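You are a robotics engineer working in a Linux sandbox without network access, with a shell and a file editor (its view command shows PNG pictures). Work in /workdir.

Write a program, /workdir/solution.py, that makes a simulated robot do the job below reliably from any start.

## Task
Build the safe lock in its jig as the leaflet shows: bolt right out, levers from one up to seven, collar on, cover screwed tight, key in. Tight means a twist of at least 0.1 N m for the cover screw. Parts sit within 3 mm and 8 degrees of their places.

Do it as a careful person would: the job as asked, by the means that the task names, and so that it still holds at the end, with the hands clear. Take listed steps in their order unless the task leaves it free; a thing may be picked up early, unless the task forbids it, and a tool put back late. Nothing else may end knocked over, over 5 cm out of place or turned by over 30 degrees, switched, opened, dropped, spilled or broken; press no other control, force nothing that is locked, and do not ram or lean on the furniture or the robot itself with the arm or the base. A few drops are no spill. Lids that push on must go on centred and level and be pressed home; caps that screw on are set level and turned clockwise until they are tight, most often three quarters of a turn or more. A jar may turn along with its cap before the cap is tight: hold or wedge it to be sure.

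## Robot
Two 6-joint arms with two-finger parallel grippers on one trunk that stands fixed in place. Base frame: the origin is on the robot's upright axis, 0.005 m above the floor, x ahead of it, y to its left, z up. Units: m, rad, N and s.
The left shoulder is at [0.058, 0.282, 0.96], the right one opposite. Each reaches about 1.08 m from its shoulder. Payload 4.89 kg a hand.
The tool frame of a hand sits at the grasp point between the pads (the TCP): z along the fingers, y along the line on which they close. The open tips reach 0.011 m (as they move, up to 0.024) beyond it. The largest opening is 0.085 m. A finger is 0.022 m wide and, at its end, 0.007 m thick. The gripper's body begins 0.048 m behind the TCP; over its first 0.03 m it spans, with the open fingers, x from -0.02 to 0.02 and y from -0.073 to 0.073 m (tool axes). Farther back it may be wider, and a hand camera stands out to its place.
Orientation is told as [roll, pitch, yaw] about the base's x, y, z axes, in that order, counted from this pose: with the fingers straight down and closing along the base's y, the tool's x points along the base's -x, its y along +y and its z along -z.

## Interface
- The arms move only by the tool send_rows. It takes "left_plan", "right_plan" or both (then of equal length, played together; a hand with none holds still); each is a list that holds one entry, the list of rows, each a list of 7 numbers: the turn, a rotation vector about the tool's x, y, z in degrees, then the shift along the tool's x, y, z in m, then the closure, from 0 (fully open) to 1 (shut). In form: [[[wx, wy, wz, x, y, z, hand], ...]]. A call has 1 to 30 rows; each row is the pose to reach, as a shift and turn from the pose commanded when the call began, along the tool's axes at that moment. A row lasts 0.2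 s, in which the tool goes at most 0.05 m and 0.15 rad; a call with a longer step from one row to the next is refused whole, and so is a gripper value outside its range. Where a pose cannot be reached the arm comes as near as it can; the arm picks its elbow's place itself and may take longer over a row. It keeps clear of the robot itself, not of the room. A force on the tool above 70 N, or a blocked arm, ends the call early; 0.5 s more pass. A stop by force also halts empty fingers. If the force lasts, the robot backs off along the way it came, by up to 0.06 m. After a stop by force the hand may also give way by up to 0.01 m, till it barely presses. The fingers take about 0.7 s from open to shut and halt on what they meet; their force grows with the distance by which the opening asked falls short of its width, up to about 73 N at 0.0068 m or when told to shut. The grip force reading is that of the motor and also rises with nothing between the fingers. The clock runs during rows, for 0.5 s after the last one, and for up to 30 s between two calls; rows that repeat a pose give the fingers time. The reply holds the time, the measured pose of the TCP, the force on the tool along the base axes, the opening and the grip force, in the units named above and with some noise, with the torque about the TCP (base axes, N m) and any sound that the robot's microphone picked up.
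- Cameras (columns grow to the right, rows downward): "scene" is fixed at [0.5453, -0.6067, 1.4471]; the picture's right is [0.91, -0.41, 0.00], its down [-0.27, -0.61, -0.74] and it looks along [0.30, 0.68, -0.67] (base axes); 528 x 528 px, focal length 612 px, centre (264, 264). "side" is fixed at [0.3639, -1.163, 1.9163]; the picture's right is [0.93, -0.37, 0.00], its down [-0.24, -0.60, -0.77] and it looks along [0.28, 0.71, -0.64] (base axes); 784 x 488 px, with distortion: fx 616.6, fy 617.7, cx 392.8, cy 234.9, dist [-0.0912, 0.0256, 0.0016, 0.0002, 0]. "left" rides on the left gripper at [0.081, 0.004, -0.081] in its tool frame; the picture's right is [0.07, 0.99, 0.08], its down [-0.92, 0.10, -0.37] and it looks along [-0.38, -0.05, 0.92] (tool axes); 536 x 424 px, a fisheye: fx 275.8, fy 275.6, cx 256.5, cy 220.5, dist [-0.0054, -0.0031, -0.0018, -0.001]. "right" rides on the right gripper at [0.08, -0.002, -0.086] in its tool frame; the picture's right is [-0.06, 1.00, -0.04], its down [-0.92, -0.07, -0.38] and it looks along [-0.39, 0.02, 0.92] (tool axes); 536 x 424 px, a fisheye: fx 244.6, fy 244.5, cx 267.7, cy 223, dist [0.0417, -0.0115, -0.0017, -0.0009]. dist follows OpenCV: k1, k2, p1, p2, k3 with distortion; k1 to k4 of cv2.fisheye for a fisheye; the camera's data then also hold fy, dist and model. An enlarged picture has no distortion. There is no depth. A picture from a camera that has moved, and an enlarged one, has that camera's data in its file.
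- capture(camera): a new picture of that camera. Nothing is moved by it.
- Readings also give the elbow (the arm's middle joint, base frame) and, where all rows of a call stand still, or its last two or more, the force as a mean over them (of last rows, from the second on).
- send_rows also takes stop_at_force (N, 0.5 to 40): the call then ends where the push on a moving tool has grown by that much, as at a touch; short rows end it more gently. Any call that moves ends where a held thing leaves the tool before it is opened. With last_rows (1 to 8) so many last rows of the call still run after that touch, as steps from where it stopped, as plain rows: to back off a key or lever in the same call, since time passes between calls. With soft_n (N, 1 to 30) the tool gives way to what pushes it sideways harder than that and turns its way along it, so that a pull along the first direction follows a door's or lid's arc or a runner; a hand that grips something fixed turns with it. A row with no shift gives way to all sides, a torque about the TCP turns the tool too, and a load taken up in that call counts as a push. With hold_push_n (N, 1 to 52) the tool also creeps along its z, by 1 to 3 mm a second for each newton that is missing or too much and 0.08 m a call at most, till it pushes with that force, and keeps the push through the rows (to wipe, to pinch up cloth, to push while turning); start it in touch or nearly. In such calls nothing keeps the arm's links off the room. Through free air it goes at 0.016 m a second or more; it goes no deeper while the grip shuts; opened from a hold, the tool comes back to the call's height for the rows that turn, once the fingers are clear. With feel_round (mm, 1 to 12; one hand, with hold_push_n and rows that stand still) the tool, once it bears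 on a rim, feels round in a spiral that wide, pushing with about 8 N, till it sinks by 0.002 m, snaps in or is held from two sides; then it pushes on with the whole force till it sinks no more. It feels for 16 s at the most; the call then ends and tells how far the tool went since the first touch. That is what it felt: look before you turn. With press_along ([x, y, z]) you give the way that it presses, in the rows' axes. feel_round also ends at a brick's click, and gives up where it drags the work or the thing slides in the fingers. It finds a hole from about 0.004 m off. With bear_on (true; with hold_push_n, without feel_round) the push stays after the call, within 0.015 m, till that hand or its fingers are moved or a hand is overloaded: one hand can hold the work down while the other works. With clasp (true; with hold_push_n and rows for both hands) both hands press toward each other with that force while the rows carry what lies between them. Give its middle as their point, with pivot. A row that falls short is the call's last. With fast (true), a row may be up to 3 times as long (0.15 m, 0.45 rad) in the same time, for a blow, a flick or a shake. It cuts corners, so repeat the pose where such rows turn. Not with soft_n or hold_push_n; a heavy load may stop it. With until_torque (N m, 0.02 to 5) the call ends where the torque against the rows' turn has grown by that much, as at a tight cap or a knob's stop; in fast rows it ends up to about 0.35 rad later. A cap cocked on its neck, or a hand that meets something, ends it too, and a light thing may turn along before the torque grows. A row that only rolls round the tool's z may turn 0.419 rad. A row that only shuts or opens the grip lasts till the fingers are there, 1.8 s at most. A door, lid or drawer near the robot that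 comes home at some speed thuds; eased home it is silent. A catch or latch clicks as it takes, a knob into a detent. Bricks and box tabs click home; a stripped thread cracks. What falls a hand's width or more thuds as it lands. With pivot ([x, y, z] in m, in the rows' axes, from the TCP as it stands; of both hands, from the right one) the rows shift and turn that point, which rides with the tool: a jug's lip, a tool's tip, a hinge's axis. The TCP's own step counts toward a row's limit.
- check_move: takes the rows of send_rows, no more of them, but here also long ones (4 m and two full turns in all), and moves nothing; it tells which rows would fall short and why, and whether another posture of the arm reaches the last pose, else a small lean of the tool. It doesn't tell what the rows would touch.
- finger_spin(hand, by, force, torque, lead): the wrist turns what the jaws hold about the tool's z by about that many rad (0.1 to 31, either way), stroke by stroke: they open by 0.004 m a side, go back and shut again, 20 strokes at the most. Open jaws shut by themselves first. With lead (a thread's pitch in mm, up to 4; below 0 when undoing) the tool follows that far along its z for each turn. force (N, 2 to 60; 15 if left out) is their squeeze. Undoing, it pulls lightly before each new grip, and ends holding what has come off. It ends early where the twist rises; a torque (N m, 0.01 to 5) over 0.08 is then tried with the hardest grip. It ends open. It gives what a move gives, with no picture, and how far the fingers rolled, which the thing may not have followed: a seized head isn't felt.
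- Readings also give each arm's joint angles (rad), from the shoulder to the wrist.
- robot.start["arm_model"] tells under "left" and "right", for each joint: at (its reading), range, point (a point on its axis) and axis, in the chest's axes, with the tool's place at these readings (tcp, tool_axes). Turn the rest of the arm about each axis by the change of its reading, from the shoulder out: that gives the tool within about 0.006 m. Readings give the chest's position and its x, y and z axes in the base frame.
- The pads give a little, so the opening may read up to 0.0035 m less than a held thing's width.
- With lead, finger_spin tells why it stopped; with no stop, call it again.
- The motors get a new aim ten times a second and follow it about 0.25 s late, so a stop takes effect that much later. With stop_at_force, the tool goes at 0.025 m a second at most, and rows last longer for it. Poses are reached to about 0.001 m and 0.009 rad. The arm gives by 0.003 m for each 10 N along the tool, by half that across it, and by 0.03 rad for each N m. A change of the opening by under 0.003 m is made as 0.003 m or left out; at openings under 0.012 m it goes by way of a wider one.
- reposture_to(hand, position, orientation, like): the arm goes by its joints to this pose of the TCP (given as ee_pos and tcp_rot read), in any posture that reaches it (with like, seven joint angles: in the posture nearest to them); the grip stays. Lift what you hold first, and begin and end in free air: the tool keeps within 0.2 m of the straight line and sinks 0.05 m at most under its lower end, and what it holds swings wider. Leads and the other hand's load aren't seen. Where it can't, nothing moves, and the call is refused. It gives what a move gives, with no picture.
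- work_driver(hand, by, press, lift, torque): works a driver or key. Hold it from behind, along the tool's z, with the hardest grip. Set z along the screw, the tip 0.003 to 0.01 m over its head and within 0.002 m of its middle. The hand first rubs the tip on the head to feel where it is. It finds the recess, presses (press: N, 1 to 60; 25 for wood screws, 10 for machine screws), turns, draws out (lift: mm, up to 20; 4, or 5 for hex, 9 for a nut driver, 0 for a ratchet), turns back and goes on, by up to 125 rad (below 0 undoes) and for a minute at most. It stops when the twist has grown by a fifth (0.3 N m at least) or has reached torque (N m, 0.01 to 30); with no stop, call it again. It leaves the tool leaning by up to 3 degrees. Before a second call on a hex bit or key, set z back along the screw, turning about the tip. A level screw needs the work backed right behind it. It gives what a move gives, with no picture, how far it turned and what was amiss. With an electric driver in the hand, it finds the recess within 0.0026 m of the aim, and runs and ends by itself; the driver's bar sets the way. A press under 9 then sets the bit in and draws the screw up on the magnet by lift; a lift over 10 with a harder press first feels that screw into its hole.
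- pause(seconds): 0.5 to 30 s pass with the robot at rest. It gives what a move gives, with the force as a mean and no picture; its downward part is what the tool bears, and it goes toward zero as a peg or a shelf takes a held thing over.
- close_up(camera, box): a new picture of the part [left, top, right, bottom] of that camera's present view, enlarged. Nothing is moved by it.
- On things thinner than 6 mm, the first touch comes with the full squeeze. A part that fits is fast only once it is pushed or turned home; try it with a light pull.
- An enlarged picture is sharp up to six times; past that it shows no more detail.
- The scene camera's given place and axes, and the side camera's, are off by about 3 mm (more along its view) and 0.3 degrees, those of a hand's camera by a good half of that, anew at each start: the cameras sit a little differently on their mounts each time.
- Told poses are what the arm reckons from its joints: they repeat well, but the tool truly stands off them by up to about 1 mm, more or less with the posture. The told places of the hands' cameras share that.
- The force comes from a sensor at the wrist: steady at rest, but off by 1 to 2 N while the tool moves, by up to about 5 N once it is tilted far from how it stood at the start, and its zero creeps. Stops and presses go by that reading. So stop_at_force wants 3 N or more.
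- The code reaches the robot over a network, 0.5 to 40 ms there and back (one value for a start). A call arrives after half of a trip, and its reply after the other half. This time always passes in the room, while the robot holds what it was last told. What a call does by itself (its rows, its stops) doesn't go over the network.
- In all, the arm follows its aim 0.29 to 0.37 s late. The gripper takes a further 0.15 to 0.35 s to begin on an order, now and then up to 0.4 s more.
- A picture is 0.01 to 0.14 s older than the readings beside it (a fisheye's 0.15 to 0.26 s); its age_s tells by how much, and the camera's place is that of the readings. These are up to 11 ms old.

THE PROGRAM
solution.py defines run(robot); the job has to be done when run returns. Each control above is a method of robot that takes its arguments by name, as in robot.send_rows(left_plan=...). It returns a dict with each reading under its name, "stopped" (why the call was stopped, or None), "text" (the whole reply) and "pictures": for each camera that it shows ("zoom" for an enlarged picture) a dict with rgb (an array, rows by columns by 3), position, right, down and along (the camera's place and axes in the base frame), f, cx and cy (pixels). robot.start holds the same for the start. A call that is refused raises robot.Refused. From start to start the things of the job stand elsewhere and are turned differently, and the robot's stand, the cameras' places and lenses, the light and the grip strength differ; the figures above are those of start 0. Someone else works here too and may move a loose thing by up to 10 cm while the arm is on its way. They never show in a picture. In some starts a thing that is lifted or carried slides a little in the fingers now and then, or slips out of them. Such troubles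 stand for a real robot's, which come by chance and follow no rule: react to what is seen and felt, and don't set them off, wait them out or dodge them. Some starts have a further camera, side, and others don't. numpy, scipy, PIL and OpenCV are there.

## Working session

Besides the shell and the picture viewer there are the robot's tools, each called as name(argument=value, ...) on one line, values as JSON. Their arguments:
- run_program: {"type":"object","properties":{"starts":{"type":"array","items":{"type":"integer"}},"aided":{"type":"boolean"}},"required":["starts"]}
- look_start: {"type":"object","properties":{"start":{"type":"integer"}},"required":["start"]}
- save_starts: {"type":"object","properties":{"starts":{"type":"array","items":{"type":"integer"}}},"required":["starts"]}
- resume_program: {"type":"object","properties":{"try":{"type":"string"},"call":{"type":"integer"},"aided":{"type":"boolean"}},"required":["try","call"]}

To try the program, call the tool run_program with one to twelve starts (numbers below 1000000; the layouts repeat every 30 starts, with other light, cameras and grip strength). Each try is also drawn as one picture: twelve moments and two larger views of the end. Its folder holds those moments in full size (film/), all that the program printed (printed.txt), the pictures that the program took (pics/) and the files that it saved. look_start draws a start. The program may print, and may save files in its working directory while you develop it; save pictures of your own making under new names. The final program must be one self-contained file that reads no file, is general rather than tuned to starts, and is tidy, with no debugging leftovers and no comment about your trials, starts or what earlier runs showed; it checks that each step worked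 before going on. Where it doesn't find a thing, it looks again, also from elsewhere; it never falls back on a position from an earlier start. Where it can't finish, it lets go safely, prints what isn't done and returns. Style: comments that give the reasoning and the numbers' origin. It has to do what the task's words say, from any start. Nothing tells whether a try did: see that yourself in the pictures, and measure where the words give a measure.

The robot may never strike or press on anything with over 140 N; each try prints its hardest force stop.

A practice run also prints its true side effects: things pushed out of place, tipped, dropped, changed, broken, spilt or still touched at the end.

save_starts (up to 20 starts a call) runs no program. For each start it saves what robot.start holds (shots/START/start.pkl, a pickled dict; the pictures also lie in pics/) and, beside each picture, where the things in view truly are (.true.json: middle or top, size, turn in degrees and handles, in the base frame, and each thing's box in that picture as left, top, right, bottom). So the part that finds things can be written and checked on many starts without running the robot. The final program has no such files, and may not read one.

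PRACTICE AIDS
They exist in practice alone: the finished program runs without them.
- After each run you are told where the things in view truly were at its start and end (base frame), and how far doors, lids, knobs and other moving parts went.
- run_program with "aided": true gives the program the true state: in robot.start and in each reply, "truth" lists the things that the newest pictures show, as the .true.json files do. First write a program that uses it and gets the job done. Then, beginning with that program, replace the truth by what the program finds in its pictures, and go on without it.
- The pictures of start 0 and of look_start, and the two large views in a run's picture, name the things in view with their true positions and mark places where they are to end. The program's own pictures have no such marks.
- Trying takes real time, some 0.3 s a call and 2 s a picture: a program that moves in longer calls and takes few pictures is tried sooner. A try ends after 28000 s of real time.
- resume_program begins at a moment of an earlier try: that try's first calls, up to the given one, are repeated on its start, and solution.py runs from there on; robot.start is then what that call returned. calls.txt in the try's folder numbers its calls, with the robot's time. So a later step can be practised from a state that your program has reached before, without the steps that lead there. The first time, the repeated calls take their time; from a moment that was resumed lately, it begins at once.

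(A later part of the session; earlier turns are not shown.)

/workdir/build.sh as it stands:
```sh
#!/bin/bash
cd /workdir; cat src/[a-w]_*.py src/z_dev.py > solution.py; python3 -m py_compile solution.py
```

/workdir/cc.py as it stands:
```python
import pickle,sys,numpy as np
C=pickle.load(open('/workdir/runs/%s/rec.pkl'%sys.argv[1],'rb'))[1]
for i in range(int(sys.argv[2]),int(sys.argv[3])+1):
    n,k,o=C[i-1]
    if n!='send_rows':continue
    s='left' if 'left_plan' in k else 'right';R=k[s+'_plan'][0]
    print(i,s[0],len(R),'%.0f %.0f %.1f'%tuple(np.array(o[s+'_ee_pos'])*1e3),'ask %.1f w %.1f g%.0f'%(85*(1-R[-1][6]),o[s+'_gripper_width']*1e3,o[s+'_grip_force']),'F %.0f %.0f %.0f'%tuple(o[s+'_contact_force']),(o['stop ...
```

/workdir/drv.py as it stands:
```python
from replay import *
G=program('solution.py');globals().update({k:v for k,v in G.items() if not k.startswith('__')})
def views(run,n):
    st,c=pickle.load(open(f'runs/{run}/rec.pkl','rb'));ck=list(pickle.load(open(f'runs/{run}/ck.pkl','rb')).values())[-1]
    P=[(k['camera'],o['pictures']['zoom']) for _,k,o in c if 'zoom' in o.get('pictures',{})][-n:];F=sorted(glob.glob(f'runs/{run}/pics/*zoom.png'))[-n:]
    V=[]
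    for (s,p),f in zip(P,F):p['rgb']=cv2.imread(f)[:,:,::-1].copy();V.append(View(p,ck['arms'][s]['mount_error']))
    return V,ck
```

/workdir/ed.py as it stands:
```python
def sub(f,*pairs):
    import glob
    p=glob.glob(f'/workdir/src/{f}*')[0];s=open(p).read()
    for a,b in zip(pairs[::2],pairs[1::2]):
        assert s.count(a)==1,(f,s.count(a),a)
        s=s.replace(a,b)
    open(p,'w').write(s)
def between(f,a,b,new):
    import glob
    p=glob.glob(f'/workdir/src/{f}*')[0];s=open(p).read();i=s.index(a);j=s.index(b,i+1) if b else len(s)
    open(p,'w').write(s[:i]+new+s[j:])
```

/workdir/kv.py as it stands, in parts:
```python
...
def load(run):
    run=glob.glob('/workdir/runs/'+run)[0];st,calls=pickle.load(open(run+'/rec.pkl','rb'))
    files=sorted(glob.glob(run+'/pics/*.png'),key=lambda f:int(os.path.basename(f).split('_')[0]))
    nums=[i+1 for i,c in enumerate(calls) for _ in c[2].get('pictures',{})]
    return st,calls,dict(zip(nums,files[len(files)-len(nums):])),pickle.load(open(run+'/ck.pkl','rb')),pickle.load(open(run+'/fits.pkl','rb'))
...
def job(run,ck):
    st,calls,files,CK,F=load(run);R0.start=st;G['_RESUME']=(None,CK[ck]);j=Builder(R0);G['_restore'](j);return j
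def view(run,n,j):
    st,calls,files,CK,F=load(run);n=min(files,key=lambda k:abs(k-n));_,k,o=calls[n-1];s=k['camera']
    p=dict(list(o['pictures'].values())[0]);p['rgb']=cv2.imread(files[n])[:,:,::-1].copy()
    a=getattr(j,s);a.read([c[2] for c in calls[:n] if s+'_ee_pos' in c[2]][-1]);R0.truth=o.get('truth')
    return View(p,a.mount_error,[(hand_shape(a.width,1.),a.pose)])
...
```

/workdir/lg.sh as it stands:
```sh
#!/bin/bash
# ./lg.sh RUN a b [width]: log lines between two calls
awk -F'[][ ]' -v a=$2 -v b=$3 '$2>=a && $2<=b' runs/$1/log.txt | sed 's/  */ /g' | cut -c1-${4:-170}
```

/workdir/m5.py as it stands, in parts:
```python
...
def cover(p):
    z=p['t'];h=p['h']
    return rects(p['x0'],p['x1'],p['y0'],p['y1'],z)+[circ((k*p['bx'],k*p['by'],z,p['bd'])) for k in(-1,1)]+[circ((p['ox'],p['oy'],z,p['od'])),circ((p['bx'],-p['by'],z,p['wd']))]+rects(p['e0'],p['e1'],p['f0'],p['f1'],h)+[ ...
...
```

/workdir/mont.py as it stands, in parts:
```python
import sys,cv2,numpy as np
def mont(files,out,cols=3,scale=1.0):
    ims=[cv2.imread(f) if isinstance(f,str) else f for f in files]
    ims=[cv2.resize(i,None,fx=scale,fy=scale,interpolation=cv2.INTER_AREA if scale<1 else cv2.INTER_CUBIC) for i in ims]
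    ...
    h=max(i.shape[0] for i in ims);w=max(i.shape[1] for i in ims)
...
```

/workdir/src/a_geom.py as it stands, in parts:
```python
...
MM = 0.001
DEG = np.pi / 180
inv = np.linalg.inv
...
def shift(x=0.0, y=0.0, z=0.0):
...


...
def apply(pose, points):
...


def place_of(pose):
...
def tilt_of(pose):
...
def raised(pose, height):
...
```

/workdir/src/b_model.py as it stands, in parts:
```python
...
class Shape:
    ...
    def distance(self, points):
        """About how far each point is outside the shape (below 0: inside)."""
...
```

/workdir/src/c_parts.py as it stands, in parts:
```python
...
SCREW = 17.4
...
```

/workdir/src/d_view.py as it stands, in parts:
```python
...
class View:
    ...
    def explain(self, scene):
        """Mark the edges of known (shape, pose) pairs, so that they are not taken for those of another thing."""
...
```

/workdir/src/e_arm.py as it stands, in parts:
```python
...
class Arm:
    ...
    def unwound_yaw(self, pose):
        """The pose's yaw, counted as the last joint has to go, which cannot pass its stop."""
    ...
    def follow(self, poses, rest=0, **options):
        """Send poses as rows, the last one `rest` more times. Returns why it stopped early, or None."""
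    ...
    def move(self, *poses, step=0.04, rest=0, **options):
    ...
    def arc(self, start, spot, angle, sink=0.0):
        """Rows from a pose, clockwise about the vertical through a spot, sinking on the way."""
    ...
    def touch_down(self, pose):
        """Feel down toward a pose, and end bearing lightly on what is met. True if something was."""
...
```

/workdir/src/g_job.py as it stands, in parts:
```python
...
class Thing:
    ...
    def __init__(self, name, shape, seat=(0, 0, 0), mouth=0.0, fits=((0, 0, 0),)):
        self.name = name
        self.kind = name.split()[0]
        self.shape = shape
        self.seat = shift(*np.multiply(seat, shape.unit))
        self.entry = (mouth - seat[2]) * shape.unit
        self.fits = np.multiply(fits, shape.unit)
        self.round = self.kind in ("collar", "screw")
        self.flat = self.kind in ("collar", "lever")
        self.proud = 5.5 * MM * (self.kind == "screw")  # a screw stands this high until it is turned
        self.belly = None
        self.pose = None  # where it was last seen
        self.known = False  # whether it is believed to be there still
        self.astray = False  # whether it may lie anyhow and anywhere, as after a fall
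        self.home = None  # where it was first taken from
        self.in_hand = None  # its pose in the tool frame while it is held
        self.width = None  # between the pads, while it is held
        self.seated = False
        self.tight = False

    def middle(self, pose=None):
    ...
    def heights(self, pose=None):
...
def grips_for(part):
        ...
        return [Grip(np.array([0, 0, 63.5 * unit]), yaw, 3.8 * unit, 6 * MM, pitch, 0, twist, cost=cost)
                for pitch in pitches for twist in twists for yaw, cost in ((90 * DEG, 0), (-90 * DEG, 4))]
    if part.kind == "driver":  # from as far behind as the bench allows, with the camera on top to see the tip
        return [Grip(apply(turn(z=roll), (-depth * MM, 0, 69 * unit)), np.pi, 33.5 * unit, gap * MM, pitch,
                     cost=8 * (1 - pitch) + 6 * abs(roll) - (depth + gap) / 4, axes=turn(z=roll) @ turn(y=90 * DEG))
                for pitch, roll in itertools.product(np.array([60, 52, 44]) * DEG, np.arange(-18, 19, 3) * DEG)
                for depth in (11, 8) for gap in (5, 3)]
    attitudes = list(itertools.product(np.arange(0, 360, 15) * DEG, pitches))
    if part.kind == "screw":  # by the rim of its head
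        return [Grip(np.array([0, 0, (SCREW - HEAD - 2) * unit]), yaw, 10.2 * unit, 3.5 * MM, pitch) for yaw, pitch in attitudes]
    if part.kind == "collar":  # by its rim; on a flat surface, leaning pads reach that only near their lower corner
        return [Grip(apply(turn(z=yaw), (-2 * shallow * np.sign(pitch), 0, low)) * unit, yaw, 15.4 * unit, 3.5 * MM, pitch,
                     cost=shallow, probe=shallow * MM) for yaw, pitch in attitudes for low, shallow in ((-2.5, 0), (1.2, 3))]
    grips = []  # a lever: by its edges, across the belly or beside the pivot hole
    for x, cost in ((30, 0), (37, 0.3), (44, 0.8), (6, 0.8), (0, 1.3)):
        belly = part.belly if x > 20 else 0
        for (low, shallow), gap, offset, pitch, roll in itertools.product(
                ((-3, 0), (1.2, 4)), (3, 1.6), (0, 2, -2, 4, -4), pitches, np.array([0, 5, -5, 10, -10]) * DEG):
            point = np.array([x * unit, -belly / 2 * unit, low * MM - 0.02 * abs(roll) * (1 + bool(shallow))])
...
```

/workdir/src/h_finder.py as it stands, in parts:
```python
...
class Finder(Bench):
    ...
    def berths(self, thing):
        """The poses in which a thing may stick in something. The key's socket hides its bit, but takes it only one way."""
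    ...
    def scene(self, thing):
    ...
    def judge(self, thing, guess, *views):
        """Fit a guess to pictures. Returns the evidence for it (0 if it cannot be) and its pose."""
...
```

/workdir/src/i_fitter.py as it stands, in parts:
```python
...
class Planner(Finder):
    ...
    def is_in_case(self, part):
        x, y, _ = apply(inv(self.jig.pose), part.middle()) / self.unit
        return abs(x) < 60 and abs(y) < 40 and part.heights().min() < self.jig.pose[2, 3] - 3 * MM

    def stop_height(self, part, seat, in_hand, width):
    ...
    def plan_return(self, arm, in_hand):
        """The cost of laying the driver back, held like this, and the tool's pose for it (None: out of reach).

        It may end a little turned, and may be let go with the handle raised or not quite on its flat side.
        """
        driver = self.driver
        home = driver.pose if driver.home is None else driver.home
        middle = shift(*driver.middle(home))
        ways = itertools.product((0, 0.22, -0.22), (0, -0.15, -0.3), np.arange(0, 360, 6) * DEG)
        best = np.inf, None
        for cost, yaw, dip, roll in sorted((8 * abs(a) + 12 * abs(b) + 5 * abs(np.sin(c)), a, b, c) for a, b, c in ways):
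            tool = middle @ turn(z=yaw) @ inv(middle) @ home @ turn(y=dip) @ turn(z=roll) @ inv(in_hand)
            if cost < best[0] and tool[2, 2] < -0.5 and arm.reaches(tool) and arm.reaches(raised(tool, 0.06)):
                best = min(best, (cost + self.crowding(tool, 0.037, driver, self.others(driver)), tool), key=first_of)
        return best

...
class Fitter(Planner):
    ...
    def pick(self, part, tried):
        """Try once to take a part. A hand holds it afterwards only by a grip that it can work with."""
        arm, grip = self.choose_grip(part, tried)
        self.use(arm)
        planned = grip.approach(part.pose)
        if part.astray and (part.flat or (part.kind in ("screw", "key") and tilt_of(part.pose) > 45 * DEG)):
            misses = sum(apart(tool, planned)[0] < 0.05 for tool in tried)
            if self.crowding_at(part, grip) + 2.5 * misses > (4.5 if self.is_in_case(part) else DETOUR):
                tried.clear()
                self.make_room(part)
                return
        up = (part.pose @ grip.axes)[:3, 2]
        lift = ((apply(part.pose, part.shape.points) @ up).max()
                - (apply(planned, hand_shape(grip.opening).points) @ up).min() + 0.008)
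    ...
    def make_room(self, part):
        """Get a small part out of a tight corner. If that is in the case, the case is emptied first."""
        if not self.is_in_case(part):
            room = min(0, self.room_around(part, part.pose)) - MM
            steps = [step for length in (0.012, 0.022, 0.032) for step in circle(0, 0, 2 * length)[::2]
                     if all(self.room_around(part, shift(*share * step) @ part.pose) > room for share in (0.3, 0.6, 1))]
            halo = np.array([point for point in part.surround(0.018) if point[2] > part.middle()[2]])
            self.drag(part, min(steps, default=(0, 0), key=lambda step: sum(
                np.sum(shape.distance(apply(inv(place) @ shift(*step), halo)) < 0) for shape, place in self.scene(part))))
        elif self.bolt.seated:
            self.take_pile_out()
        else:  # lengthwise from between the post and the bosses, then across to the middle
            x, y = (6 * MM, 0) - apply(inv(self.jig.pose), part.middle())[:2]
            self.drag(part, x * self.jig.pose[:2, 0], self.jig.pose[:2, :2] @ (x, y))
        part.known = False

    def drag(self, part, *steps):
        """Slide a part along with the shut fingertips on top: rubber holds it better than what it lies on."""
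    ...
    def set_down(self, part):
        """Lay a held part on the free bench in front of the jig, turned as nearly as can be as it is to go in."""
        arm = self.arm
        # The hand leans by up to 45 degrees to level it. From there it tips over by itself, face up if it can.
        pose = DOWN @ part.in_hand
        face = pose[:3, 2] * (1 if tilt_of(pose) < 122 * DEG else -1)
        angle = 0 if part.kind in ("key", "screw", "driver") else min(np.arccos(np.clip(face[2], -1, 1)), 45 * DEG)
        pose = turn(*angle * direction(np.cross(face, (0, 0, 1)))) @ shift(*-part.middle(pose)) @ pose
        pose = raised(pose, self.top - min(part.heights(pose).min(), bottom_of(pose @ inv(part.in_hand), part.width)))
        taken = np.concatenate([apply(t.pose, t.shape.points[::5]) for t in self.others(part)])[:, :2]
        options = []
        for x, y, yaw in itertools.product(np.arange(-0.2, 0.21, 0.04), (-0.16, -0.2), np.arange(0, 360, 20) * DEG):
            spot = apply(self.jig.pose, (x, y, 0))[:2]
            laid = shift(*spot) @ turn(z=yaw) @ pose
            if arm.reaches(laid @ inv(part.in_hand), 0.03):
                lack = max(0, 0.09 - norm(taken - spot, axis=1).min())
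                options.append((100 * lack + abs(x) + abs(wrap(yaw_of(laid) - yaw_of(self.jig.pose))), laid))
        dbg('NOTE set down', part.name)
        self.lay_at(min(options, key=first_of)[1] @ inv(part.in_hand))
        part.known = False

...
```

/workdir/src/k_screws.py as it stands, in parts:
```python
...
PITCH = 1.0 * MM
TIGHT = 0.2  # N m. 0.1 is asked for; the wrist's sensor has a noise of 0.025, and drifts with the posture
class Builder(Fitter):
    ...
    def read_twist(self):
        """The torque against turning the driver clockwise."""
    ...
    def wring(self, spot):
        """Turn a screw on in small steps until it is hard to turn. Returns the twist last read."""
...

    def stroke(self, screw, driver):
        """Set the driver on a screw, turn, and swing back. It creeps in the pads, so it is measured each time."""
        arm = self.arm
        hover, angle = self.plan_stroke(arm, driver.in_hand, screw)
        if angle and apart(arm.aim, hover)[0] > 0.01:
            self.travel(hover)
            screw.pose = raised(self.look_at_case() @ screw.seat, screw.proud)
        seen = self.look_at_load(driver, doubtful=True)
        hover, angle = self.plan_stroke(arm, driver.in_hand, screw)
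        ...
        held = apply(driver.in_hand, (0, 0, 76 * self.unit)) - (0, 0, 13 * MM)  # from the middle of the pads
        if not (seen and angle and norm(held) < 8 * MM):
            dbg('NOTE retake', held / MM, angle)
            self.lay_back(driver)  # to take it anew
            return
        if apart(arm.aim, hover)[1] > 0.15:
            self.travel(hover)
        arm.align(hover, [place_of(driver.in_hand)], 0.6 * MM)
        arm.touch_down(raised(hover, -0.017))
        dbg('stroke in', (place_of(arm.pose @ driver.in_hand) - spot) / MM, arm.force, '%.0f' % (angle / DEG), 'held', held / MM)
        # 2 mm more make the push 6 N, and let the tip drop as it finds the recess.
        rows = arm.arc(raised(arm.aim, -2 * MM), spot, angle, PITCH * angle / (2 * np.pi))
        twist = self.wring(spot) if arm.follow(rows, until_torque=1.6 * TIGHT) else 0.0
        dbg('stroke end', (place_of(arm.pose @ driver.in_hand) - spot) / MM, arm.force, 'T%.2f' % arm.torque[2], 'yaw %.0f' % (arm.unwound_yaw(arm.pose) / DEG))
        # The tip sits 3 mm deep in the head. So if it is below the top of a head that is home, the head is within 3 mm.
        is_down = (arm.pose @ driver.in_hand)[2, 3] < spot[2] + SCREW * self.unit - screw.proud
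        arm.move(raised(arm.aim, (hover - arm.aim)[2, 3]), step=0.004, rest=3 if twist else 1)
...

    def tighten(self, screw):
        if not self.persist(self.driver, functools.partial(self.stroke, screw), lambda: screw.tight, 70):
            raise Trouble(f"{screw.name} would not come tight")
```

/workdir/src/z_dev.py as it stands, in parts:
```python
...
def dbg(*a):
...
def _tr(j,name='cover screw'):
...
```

```bash
cd /workdir && python3 - <<'E'
from ed import *
sub('i_','(0, -0.15, -0.3)','(0, -0.08, -0.16, -0.3)')
between('k_','        arm.touch_down(raised(hover, -0.017))','    def tighten','''        turned = 0.0
        for _ in range(3):  # the sensor's drift may end a turn early
            self.turn_down(screw, angle - turned)
            turned = arm.unwound_yaw(hover) - arm.unwound_yaw(arm.aim)
            if screw.tight:
                return
            if turned > angle - 5 * DEG:
                break
        arm.follow(arm.arc(arm.aim, spot, -turned))

''')
sub('k_','''    def stroke(self, screw, driver):''','''    def turn_down(self, screw, angle):
        """From just over a screw: set the driver on, turn it by an angle or until it is tight, and lift it off."""
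        arm, tip, spot = self.arm, self.driver.in_hand, place_of(screw.pose)
        hover = arm.aim
        arm.touch_down(raised(hover, -0.017))
        dbg('stroke in', (place_of(arm.pose @ tip) - spot) / MM, arm.force, '%.0f' % (angle / DEG), 'held', (apply(tip, (0, 0, 76 * self.unit)) - (0, 0, 13 * MM)) / MM)
        # 2 mm more make the push 6 N, and let the tip drop as it finds the recess.
        rows = arm.arc(raised(arm.aim, -2 * MM), spot, angle, PITCH * angle / (2 * np.pi))
        twist = self.wring(spot) if arm.follow(rows, until_torque=1.6 * TIGHT) else 0.0
        dbg('stroke end', (place_of(arm.pose @ tip) - spot) / MM, arm.force, 'T%.2f' % arm.torque[2], 'yaw %.0f' % (arm.unwound_yaw(arm.pose) / DEG))
        # The tip sits 3 mm deep in the head. So if it is below the top of a head that is home, the head is within 3 mm.
        is_down = (arm.pose @ tip)[2, 3] < spot[2] + SCREW * self.unit - screw.proud
        arm.move(raised(arm.aim, (hover - arm.aim)[2, 3]), step=0.004, rest=3 if twist else 1)
        if twist:
            free = self.read_twist()
            screw.tight = is_down and twist - free > TIGHT
            dbg('stroke free %.2f' % free, arm.force, _tr(self))

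    def stroke(self, screw, driver):''')
E
./build.sh; python3 sv.py 042_start133 | cut -c1-170 | head -50; ./lg.sh 042_start133 363 395 130 | grep -v touch
```

```text
## 042_start133
 145 SLIP: b2008,1779,53 e.98 FOUND@165(0mm t0/0) pinchl28 set-down b1548,38 e.98 FOUND@199(0mm t1/0) gripr8 OK 
 224 set-down b1673 e.95 FOUND@249(0mm t1/0) gripr8 OK 
 292 SLIP: b435,380 e.93 FOUND@312(0mm t0/0) gripl5 OK 
 342 SLIP: b e.92 FOUND@363(0mm t0/0) gripr1 OK 
 390 DROP screw 1: b953,656,252 e.36 e.35 e.35 none e.38 e.30 e.35 e.33 none e.69 FOUND@471(1mm t75/78) pinchr29 no-hold pinchr34 b916,777,336,41 e.37 e.34 e.31 none e.73
 [730 1673s] END scale 
[363 728s] astray cover 2 9 sup 0.92 (840.0 -270.2 748.0 y-74.9 t0.3) credit 1.00 room 0.2
[363 728s] fit#107 _t sup 0.88 (840.0 -270.2 748.0 y-74.9 t0.3) moved 0.0mm 0.0deg
[363 728s] NOTE astray cover True 22.5s err [-0.4 -0.3 0.1] yaw -75/-75 tilt 0/0
[363 728s] grip cover right cost 1.3 {'point': array([0. , 0. , 4.29]), 'yaw': 1.571, 'width': 0.022, 'pitch': -0.419, 'opening': 
[365 740s] fit#108 look_closely sup 0.84 (840.4 -270.3 748.1 y-74.9 t0.2) moved 0.4mm 0.2deg
[368 746s] gripped cover width 21.9 of 21.7 45.5 [-1.29 -1.85 -0.05]
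[370 747s] fit#109 look_at_load sup 0.81 (840.3 -270.6 773.9 y-75.0 t0.2) moved 0.4mm 0.4deg
[370 747s] fit#110 slid sup 0.80 (840.3 -270.6 773.9 y-75.0 t0.2) moved 2.1mm 0.4deg
[370 747s] in hand cover [-0.27 -0.33 -0.03] [ 0.13 -0.38 -0.09] w 21.9
[372 751s] fit#111 look_at_load sup 0.82 (881.3 -75.7 799.4 y-91.2 t0.3) moved 0.8mm 0.4deg
[372 751s] fit#112 slid sup 0.82 (881.4 -75.7 799.3 y-91.3 t0.3) moved 2.1mm 0.4deg
[372 751s] in hand cover [0.16 0.78 0.01] [0.42 0.02 0.03] w 21.9
[373 751s] fit#113 look_at_case sup 0.84 (881.9 -76.0 789.7 y-91.2 t0.1) moved 0.2mm 0.2deg
[374 752s] aligned [ 0.06 0.06 -0.04 -0.15]
[377 758s] lowered to 0.5 of -3.0 [-1.13 -2.06 1.88]
[380 761s] fit#114 check_seat sup 0.79 (881.4 -76.4 789.8 y-91.4 t0.4) moved 0.7mm 0.3deg
[380 761s] SEATED? cover [ 0.41 -0.56 0.12] [-0.15 -0.21 -0.21]
[380 761s] ===== screw 1
[380 761s] grip screw 1 right cost 0.0 {'point': array([ 0. , 0. , 11.69]), 'yaw': 3.665, 'width': 0.011, 'opening': 0.018}
[382 767s] fit#115 look_closely sup 0.93 (952.0 -292.2 767.9 y-91.3 t0.2) moved 0.4mm 0.3deg
[385 772s] gripped screw 1 width 10.9 of 10.6 26.5 [-0.9 -0.51 1.07]
[387 773s] fit#116 look_at_load sup 0.83 (951.9 -292.1 793.9 y-91.3 t1.0) moved 0.2mm 0.9deg
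[387 773s] fit#117 slid sup 0.65 (951.1 -290.6 791.5 y-91.8 t6.8) moved 1.6mm 6.7deg
[387 773s] in hand screw 1 [ 0.11 0.08 -0.1 ] [ 0.29 -0.79 -0.15] w 10.9
[390 781s] NOTE PRACTICE DROP screw 1 17 20
[390 781s] NOTE slipped screw 1
```

```bash
cd /workdir && ./lg.sh 042_start133 396 730 150 | grep -E "NOTE|grip|!!|touch|astray|look_" | cut -c1-170 | head -70; cat runs/042_start133/printed.txt | tail -5
```

```text
[400 795s] NOTE blots [(953, array([206., 131.])), (656, array([149., 140.])), (252, array([ 36., 128.]))]
[411 821s] astray screw 1 5 9 sup 0.36 (964.1 -274.0 790.6 y80.2 t64.8) credit 1.00 room 15.1
[419 844s] astray screw 1 0 5 sup 0.35 (970.9 -242.0 789.7 y79.7 t64.7) credit 0.93 room 10.8
[427 869s] astray screw 1 0 3 sup 0.35 (970.9 -241.0 790.0 y-169.3 t64.6) credit 0.93 room 11.1
[427 869s] NOTE astray screw 1 False 68.3s 
[437 896s] astray screw 1 5 7 sup 0.38 (866.6 -45.7 798.8 y167.3 t102.1) credit 1.00 room -1.2
[445 919s] astray screw 1 1 4 sup 0.30 (823.0 -64.9 774.6 y-2.0 t172.5) credit 0.70 room -2.5
[453 944s] astray screw 1 2 5 sup 0.35 (830.3 -105.3 792.1 y-66.8 t139.7) credit 0.70 room 2.1
[461 967s] astray screw 1 0 2 sup 0.33 (825.7 -119.0 776.2 y139.1 t176.0) credit 0.70 room -0.8
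[461 967s] NOTE astray screw 1 False 93.2s 
[471 996s] astray screw 1 8 7 sup 0.69 (1016.5 -120.3 749.2 y-117.3 t74.6) credit 1.00 room -0.5
[471 996s] NOTE astray screw 1 True 24.4s err [-1.5 0.6 -0.3] yaw -117/-105 tilt 75/78
[471 996s] grip screw 1 right cost 29.5 {'point': array([ 0. , 0. , 20.69]), 'yaw': 3.142, 'width': 0.011, 'pitch': -0.419, 'offset': -0.003, 'probe':
[473 1006s] fit#119 look_closely sup 0.94 (1017.1 -120.2 749.4 y-116.7 t74.6) moved 0.6mm 0.6deg
[476 1012s] gripped screw 1 width 5.6 of 10.7 0.7 [-0.88 -1.41 0.55]
[477 1014s] NOTE no hold -3.4283823705508754
[478 1015s] grip screw 1 right cost 34.5 {'point': array([ 0. , 0. , 20.69]), 'yaw': 3.142, 'width': 0.011, 'pitch': -0.419, 'offset': -0.003, 'probe'
[480 1018s] fit#120 look_closely sup 0.50 (1015.6 -120.9 749.3 y-120.4 t74.7) moved 1.6mm 3.7deg
[490 1035s] NOTE blots [(916, array([207., 131.])), (777, array([147., 139.])), (336, array([ 41., 127.])), (41, array([103., 144.]))]
[501 1062s] astray screw 1 6 7 sup 0.37 (967.5 -247.8 794.1 y79.7 t65.6) credit 1.00 room 7.1
[509 1085s] astray screw 1 0 6 sup 0.34 (964.1 -280.4 787.6 y79.9 t64.7) credit 1.00 room 12.2
[517 1111s] astray screw 1 0 2 sup 0.31 (969.8 -288.3 772.5 y-175.7 t64.8) credit 1.00 room -3.0
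[517 1111s] NOTE astray screw 1 False 69.0s 
[527 1138s] astray screw 1 4 8 sup 0.73 (1016.6 -124.0 750.4 y-119.7 t78.6) credit 1.00 room 0.6
[527 1138s] NOTE astray screw 1 True 19.9s err [-0.4 -0.7 0.2] yaw -120/-106 tilt 79/78
[527 1138s] grip screw 1 right cost 346.8 {'point': array([ 0. , 0. , 11.69]), 'yaw': 4.974, 'width': 0.011, 'pitch': -0.524, 'opening': 0.018, 'cost'
[531 1158s] touch z 779.50 F 2.1
[531 1158s] NOTE drag 1.6 -3.8120755226725977 [[12. 0.]]
[543 1177s] NOTE blots [(874, array([205., 131.])), (840, array([147., 139.])), (255, array([ 41., 136.])), (36, array([103., 144.])), (32, array([98.
[554 1203s] astray screw 1 2 11 sup 0.37 (964.2 -272.8 790.4 y79.5 t64.6) credit 1.00 room 15.0
[562 1226s] astray screw 1 0 2 sup 0.35 (977.3 -238.1 777.8 y79.9 t64.6) credit 1.00 room 2.3
[570 1248s] astray screw 1 4 3 sup 0.36 (996.5 -297.4 775.4 y-14.9 t90.5) credit 1.00 room 9.0
[578 1271s] astray screw 1 0 4 sup 0.35 (971.2 -241.3 788.9 y-166.9 t64.6) credit 0.93 room 11.3
[578 1271s] NOTE astray screw 1 False 78.6s 
[588 1298s] astray screw 1 6 11 sup 0.73 (1027.3 -126.7 750.3 y-123.6 t78.5) credit 1.00 room 0.5
[588 1298s] NOTE astray screw 1 True 21.1s err [-0.3 -0.7 0.1] yaw -124/-111 tilt 79/78
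[588 1298s] grip screw 1 right cost 253.4 {'point': array([ 0. , 0. , 11.69]), 'yaw': 4.712, 'width': 0.011, 'pitch': -0.524, 'opening': 0.018, 'cost'
[592 1318s] touch z 779.70 F 1.7
[593 1319s] touch z 779.50 F 3.5
[593 1319s] NOTE drag 1.6 -3.7403755645121217 [[12. 0.]]
[605 1338s] NOTE blots [(899, array([206., 131.])), (712, array([149., 139.])), (136, array([ 42., 148.]))]
[616 1364s] astray screw 1 2 11 sup 0.38 (964.2 -265.3 793.1 y80.3 t64.9) credit 1.00 room 14.1
[624 1387s] astray screw 1 0 2 sup 0.36 (946.6 -293.1 791.1 y95.2 t172.1) credit 1.00 room -0.7
[632 1409s] astray screw 1 2 2 sup 0.35 (980.1 -235.7 772.5 y141.7 t64.4) credit 0.99 room -0.1
[640 1430s] astray screw 1 0 2 sup 0.29 (969.3 -288.9 772.8 y-162.5 t64.7) credit 1.00 room -2.7
[640 1430s] NOTE astray screw 1 False 76.6s 
[650 1458s] astray screw 1 16 5 sup 0.77 (1036.3 -129.1 749.3 y-128.9 t77.6) credit 1.00 room -0.5
[650 1458s] NOTE astray screw 1 True 21.1s err [-0.8 -0.3 -0.7] yaw -129/-117 tilt 78/78
[650 1458s] grip screw 1 right cost 300.8 {'point': array([ 0. , 0. , 11.69]), 'yaw': 4.451, 'width': 0.011, 'pitch': -0.524, 'opening': 0.018, 'cost'
[654 1477s] touch z 780.00 F 1.9
[655 1478s] touch z 779.80 F 3.5
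[655 1478s] NOTE drag 1.6 -2.6680865406210064 [[12. 0.]]
[667 1497s] NOTE blots [(921, array([207., 131.])), (763, array([149., 139.])), (77, array([ 40., 152.]))]
[678 1522s] astray screw 1 10 5 sup 0.36 (971.4 -241.6 788.7 y77.9 t64.4) credit 0.92 room 11.3
[686 1545s] astray screw 1 0 10 sup 0.36 (981.6 -281.8 751.2 y79.0 t63.6) credit 1.00 room 1.3
[694 1570s] astray screw 1 2 2 sup 0.34 (980.4 -235.7 772.6 y144.6 t64.6) credit 1.00 room 0.1
[702 1591s] astray screw 1 0 2 sup 0.33 (946.2 -293.2 793.8 y-20.9 t175.8) credit 1.00 room 2.2
[702 1591s] NOTE astray screw 1 False 78.3s 
[712 1617s] astray screw 1 6 12 sup 0.38 (1129.3 -138.9 758.6 y-177.6 t81.2) credit 0.70 room 8.1
[720 1640s] astray screw 1 5 1 sup 0.33 (935.2 -173.8 774.5 y-47.3 t166.0) credit 0.70 room -2.7
[728 1663s] astray screw 1 8 11 sup 0.60 (1025.9 -120.2 762.8 y12.2 t144.1) credit 1.00 room -1.7
[728 1663s] NOTE astray screw 1 True 62.3s err [-3.8 3.7 3.3] yaw 12/-10 tilt 144/78
Stopped: the screw 1 is out of reach.
Not done: screw 1 is not in place; screw 2 is not in place; key is not in place; screw 1 is not tight; screw 2 is not tight.
```

```bash
cd /workdir && python3 fits.py 042_start133 v/a.png 3 480 113 114 115 ; grep -h "check_seat" -A1 runs/04*/log.txt runs/035*/log.txt | grep -B1 "? cover" | grep -o "sup 0.[0-9]*" | tr '\n' ' '; python3 - <<'E'
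import pickle
st,C=pickle.load(open('/workdir/runs/042_start133/rec.pkl','rb'))
for i in range(335,412):
    o=C[i][2]
    if o.get('pictures'):
        print(i+1,[(t['name'],[round(x,3) for x in t['centre']]) for t in o.get('truth',[]) if 'lock cover' in t['name']])
E
```

```text
sup 0.73 sup 0.72 sup 0.74 sup 0.77 sup 0.73 sup 0.71 sup 0.72 sup 0.74 sup 0.79 sup 0.73 sup 0.71 sup 0.73 sup 0.71 sup 0.77 sup 0.70 sup 0.75 sup 0.71 sup 0.75 sup 0.78 sup 0.75 sup 0.71 sup 0.72 336 [('lock cover', [0.838, -0.27, 0.755])]
341 [('lock cover', [0.838, -0.271, 0.781])]
345 [('lock cover', [0.84, -0.27, 0.755])]
348 [('lock cover', [0.84, -0.27, 0.755])]
352 [('lock cover', [0.84, -0.27, 0.755])]
356 [('lock cover', [0.84, -0.27, 0.755])]
359 [('lock cover', [0.84, -0.27, 0.755])]
363 [('lock cover', [0.84, -0.27, 0.755])]
365 [('lock cover', [0.84, -0.27, 0.755])]
370 [('lock cover', [0.84, -0.27, 0.781])]
372 [('lock cover', [0.881, -0.076, 0.806])]
373 [('lock cover', [0.881, -0.076, 0.807])]
380 [('lock cover', [0.881, -0.076, 0.797])]
382 [('lock cover', [0.881, -0.076, 0.797])]
387 [('lock cover', [0.881, -0.076, 0.797])]
393 [('lock cover', [1.044, -0.257, 0.755])]
396 [('lock cover', [1.044, -0.257, 0.755])]
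400 [('lock cover', [1.044, -0.257, 0.755])]
404 [('lock cover', [1.044, -0.257, 0.755])]
407 [('lock cover', [1.044, -0.257, 0.755])]
411 [('lock cover', [1.044, -0.257, 0.755])]
```

View /workdir/v/a.png

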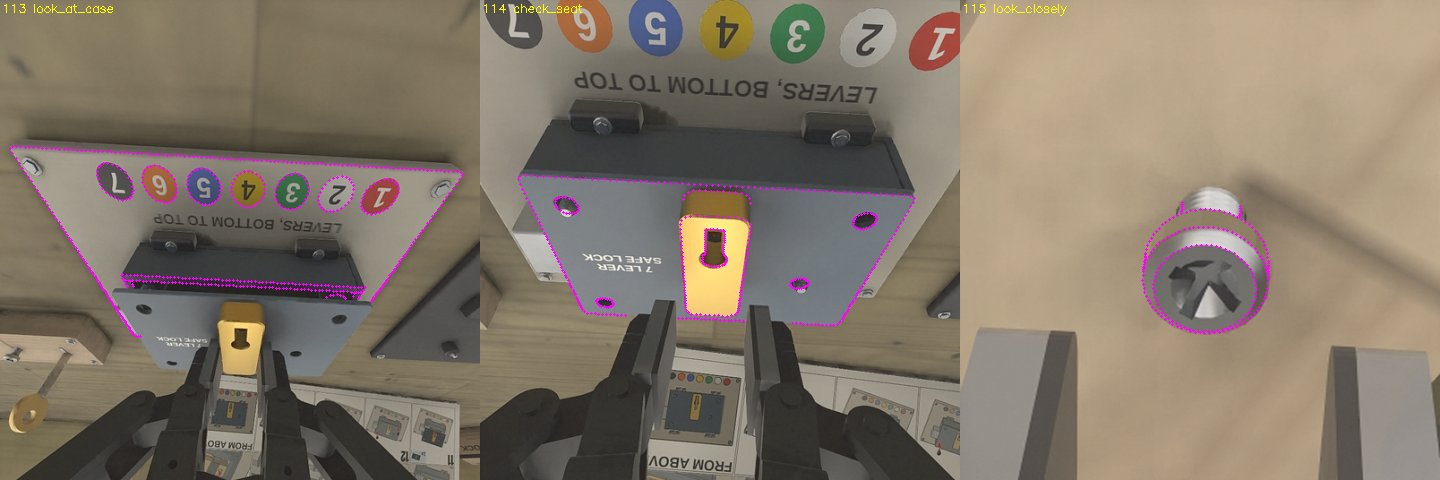

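```bash
cd /workdir && python3 cc.py 042_start133 386 393; python3 - <<'E'
import pickle
st,C=pickle.load(open('/workdir/runs/042_start133/rec.pkl','rb'))
for i in (386,392):
    print(i+1,[(t['name'][:12],[round(x,3) for x in t['centre']],t['tilt']) for t in C[i][2].get('truth',[]) ])
E
```

```text
386 r 4 952 -292 829.2 ask 6.6 w 10.9 g27 F -1 -1 0 
388 r 18 852 -26 878.8 ask 6.6 w 10.9 g27 F -1 -1 1 
389 r 4 854 -24 878.1 ask 16.6 w 16.3 g0 F -1 -1 1 
390 r 3 855 -23 878.3 ask 6.6 w 7.1 g0 F -1 -1 1 
391 r 6 830 -78 1022.0 ask 6.6 w 7.1 g0 F -1 -0 1 
392 r 3 830 -78 1021.8 ask 85.0 w 85.2 g0 F -0 -0 1 
387 [('red marked l', [0.888, -0.066, 0.768], 0), ('white marked', [0.887, -0.066, 0.771], 0), ('green marked', [0.889, -0.066, 0.773], 0), ('yellow marke', [0.888, -0.066, 0.776], 0), ('blue marked ', [0.889, -0.066, 0.778], 0), ('orange marke', [0.888, -0.066, 0.781], 0), ('black marked', [0.888, -0.066, 0.783], 0), ('lever collar', [0.89, -0.04, 0.786], 0), ('lock bolt', [0.889, -0.093, 0.776], 0), ('lock cover', [0.881, -0.076, 0.797], 0), ('safe key', [0.956, -0.248, 0.799], 2), ('cover screw', [0.952, -0.292, 0.803], 0), ('cover screw', [0.951, -0.337, 0.777], 0), ('stubby screw', [0.916, -0.386, 0.764], 0), ('leaflet', [1.168, 0.049, 0.879], 0)]
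393 [('red marked l', [0.888, -0.066, 0.768], 0), ('white marked', [0.887, -0.066, 0.771], 0), ('green marked', [0.889, -0.066, 0.773], 0), ('yellow marke', [0.888, -0.066, 0.776], 0), ('blue marked ', [0.889, -0.066, 0.778], 0), ('orange marke', [0.888, -0.066, 0.781], 0), ('black marked', [0.888, -0.066, 0.783], 0), ('lever collar', [0.89, -0.04, 0.786], 0), ('lock bolt', [0.889, -0.093, 0.776], 0), ('lock cover', [1.044, -0.257, 0.755], 180), ('safe key', [0.958, -0.247, 0.799], 0), ('cover screw', [1.01, -0.117, 0.752], 78), ('cover screw', [0.951, -0.337, 0.777], 0), ('leaflet', [1.168, 0.049, 0.879], 0), ('stubby screw', [0.916, -0.386, 0.764], 0)]
```

```bash
cd /workdir && ./lg.sh 042_start131 728 760 150 | cut -c1-200 | head -24; grep "fit#" runs/042_start131/log.txt | grep " _t " | tail -1; ls runs/042_start131/film | tail -3
```

```text
[731 1556s] astray driver 0 3 sup 0.76 (875.3 -72.2 748.7 y-81.6 t82.2) credit 1.00 room 0.3
[731 1556s] fit#140 _t sup 0.78 (875.3 -72.2 748.7 y-81.6 t82.2) moved 0.0mm 0.0deg
[731 1556s] NOTE astray driver True 15.6s err [-1.7 2.7 0.6] yaw -82/-158 tilt 82/78
[731 1556s] grip driver right cost 138.7 {'point': array([-5.73, 0. , 68.61]), 'width': 0.032, 'pitch': -0.279, 'offset': 0.003, 'probe': 0.004, 'pinc
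[733 1565s] fit#141 look_closely sup 0.70 (875.3 -71.8 748.7 y-166.2 t82.2) moved 0.4mm 0.8deg
[736 1568s] touch z 808.80 F -2.0
[737 1570s] touch z 808.70 F -1.8
[738 1571s] touch z 808.70 F -0.3
[739 1572s] touch z 807.50 F -0.3
[740 1573s] NOTE no hold 30.86681771919364
[741 1574s] grip driver right cost 142.2 {'point': array([-5.73, 0. , 68.61]), 'width': 0.032, 'pitch': -0.279, 'probe': 0.004, 'pinch': 1, 'opening':
[743 1576s] fit#142 look_closely sup 0.74 (875.4 -71.9 748.7 y-166.2 t82.2) moved 0.1mm 0.0deg
[746 1580s] touch z 809.50 F -6.6
[747 1581s] touch z 809.40 F -4.8
[748 1582s] touch z 809.50 F -3.4
[749 1584s] touch z 809.50 F -2.1
[749 1584s] NOTE no hold 32.906143971385696
[750 1584s] grip driver right cost 144.7 {'point': array([-5.73, 0. , 68.62]), 'width': 0.032, 'pitch': -0.279, 'offset': -0.003, 'probe': 0.004, 'pin
[752 1586s] fit#143 look_closely sup 0.73 (875.3 -72.0 748.7 y-166.3 t82.2) moved 0.1mm 0.0deg
[755 1590s] touch z 811.70 F -8.4
[756 1591s] touch z 811.50 F -6.8
[757 1592s] touch z 811.10 F -5.7
[758 1593s] touch z 811.00 F -5.1
[759 1594s] NOTE no hold 34.39209111421848
[731 1556s]   fit#140 _t sup 0.78 (875.3 -72.2 748.7 y-81.6 t82.2) moved 0.0mm 0.0deg
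09_1460s.png
10_1893s.png
11_2307s.png
```

```bash
cd /workdir && python3 fits.py 042_start131 v/a.png 2 520 140 141
```

```text
(no output)
```

View /workdir/v/a.png

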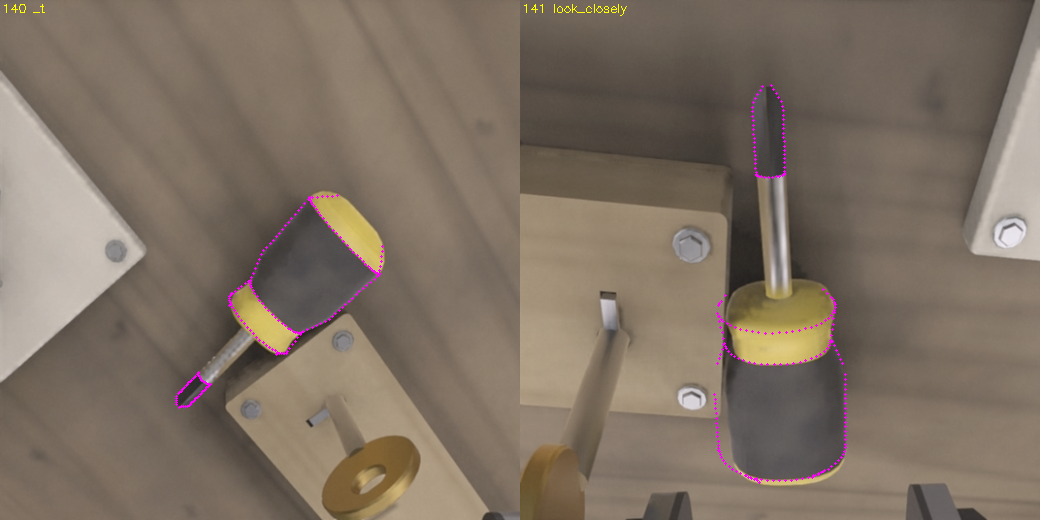

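```bash
cd /workdir && python3 - <<'E'
from ed import *
sub('i_','''        return abs(x) < 60 and abs(y) < 40 and part.heights().min() < self.jig.pose[2, 3] - 3 * MM
''','''        is_low = part.heights().min() < self.jig.pose[2, 3] - 3 * MM
        return abs(x) < 60 and abs(y) < 40 and is_low and not self.cover.seated
''',
'''(part.kind in ("screw", "key") and tilt_of(part.pose) > 45 * DEG)):''','''(part.slender and tilt_of(part.pose) > 45 * DEG)):''',
'''        angle = 0 if part.kind in ("key", "screw", "driver") else min(''','''        angle = 0 if part.slender else min(''',
'''        if part.kind == "screw":
            face = apply(part.pose, part.shape.points[part.heights().argmax()])
''','''        if part.kind in ("screw", "driver"):
            face = apply(part.pose, part.shape.points[part.heights() > part.heights().max() - 0.5 * MM].mean(axis=0))
''',
'''            self.drag(part, min(steps, default=(0, 0), key=lambda step: sum(
                np.sum(shape.distance(apply(inv(place) @ shift(*step), halo)) < 0) for shape, place in self.scene(part))))
''','''
            def drawback(step):
                """What is near it there; and it should not get far from the free strip in front of the case."""
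                near = [shape.distance(apply(inv(place) @ shift(*step), halo)) < 0 for shape, place in self.scene(part)]
                return np.sum(near) + 200 * abs(apply(inv(self.jig.pose) @ shift(*step), part.middle())[1] + 0.1)

            self.drag(part, min(steps, default=(0, 0), key=drawback))
''')
sub('g_','''        self.proud =''','''        self.slender = self.kind in ("screw", "key", "driver")
        self.proud =''')
E
./build.sh; cat k5.py kv.py | head -50
```

```text
"""offline three-view test: RUN checkpoint thing firstview followups..."""
from kv import *
import time
np.set_printoptions(precision=1,suppress=True,linewidth=170)
def test(run,ck,name,ns,prep=None):
    j=job(run,ck);t=[x for x in j.things if x.name==name][0];t.home=t.pose;t.known=False;t.astray=True;t.pose=raised(t.pose,.03)
    j.credit=lambda *a:1.0
    V=[view(run,n,j) for n in ns];q=V[1:]*4;j.overlook=lambda *a,**k:q.pop(0);v=V[0]
    z=v.pose[:3,2];spot=place_of(v.pose)+z*(j.top-v.pose[2,3])/z[2];G['_LOG'].clear()
    j.spot_astray(t,v,spot,.11);print(run,*G['_LOG'],sep='\n   ')
if __name__=='__main__':
    test('034_start64','key','key',[571,575,578]);test('034_start66','key','key',[922,926,929]);test('034_start72','key','key',[722,726,729]);test('035_start98','key','key',[585,588,592]);test('035_start98','key','key',[612,616,619]);test('035_start98','key','key',[678,689,693])
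"""views of recorded calls"""
from drv import *
import functools
@functools.cache
def load(run):
    run=glob.glob('/workdir/runs/'+run)[0];st,calls=pickle.load(open(run+'/rec.pkl','rb'))
    files=sorted(glob.glob(run+'/pics/*.png'),key=lambda f:int(os.path.basename(f).split('_')[0]))
    nums=[i+1 for i,c in enumerate(calls) for _ in c[2].get('pictures',{})]
    return st,calls,dict(zip(nums,files[len(files)-len(nums):])),pickle.load(open(run+'/ck.pkl','rb')),pickle.load(open(run+'/fits.pkl','rb'))
class R0:n=0;clock=0;truth=[]
G['_ROB'][0]=R0
def job(run,ck):
    st,calls,files,CK,F=load(run);R0.start=st;G['_RESUME']=(None,CK[ck]);j=Builder(R0);G['_restore'](j);return j
def view(run,n,j):
    st,calls,files,CK,F=load(run);n=min(files,key=lambda k:abs(k-n));_,k,o=calls[n-1];s=k['camera']
    p=dict(list(o['pictures'].values())[0]);p['rgb']=cv2.imread(files[n])[:,:,::-1].copy()
    a=getattr(j,s);a.read([c[2] for c in calls[:n] if s+'_ee_pos' in c[2]][-1]);R0.truth=o.get('truth')
    return View(p,a.mount_error,[(hand_shape(a.width,1.),a.pose)])
def paint(v,shape,pose,hiders=(),size=500,pad=25):
    _,px,nm=v.edges_of(shape,pose,hiders);o,w=v.steps_across(px,nm,2);met=np.minimum(1,1.5*(w*(abs(o)<1.1)).max(1))
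    c=(px.min(0)+px.max(0))/2;h=(px.max(0)-c).max()+pad;k=size/2/h
    im=cv2.warpAffine(v.lens['rgb'][:,:,::-1],np.array([[k,0,size/2-k*c[0]],[0,k,size/2-k*c[1]]]),(size,size),flags=cv2.INTER_CUBIC)
    im=(255*(im/255)**.7).astype(np.uint8)
    for q,m in zip(px,met):cv2.circle(im,tuple(np.rint((q-c)*k+size/2).astype(int).tolist()),1,(0,255,0) if m>.7 else (0,255,255) if m>.2 else (0,0,255),-1)
    return im
```

```bash
cd /workdir && grep "astray key" runs/042_start122/log.txt | head -12 | cut -c1-110; cat > k6.py <<'E'
from kv import *
def t(run,ck,sets):
    j=job(run,ck);k=j.key;k.home=k.pose;k.known=False;k.astray=True;j.credit=lambda *a:1.0
    o=[]
    for ns in sets:
        V=[view(run,n,j) for n in ns]
        for v in V:v.explain(j.scene(k))
        o.append('%.2f'%j.judge(k,j.berths(k)[-1],*V)[0])
    print(run,*o)
t('042_start133','screw 1',[[430,433,437],[430,441,445],[430,449,453],[430,457,461]])
import re
for r in ['042_start122','042_start120','042_start127','042_start130','042_start137','042_start123','042_start126']:
    ns=[int(l[1:].split()[0]) for l in open('runs/'+r+'/log.txt') if '] astray key' in l][:4]
    if ns:t(r,'key',[[n-4,n] for n in ns])
E
python3 k6.py
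```

```text
[851 1667s] NOTE astray key False 35.4s 
[861 1723s] astray key 0 1 sup 0.54 (828.7 136.6 748.3 y-85.5 t2.1) credit 1.00 room -5.1
[861 1723s] NOTE astray key False 52.5s 
[871 1781s] astray key 11 1 sup 0.55 (829.5 136.8 748.2 y-85.8 t2.9) credit 1.00 room -5.4
[879 1804s] astray key 7 4 sup 0.34 (1084.4 68.2 752.6 y-154.5 t82.2) credit 0.70 room 9.2
[879 1804s] NOTE astray key False 80.7s 
[883 1843s] NOTE astray key False 30.2s 
[893 1899s] astray key 0 3 sup 0.35 (898.3 0.7 770.0 y7.0 t103.1) credit 1.00 room 4.3
[899 1939s] astray key 1 3 sup 0.46 (863.0 97.1 825.7 y0.4 t163.9) credit 0.96 room -3.0
[905 1955s] astray key 0 1 sup 0.38 (899.8 -44.2 748.0 y-174.6 t32.1) credit 1.00 room 9.1
[905 1955s] NOTE astray key False 88.5s 
[914 1978s] astray key 0 1 sup 0.49 (829.0 137.0 748.4 y-85.4 t2.3) credit 1.00 room -5.1
042_start133 0.11 0.00 0.00 0.09
042_start122 0.47 0.51 0.00 0.00
042_start130 0.00
```

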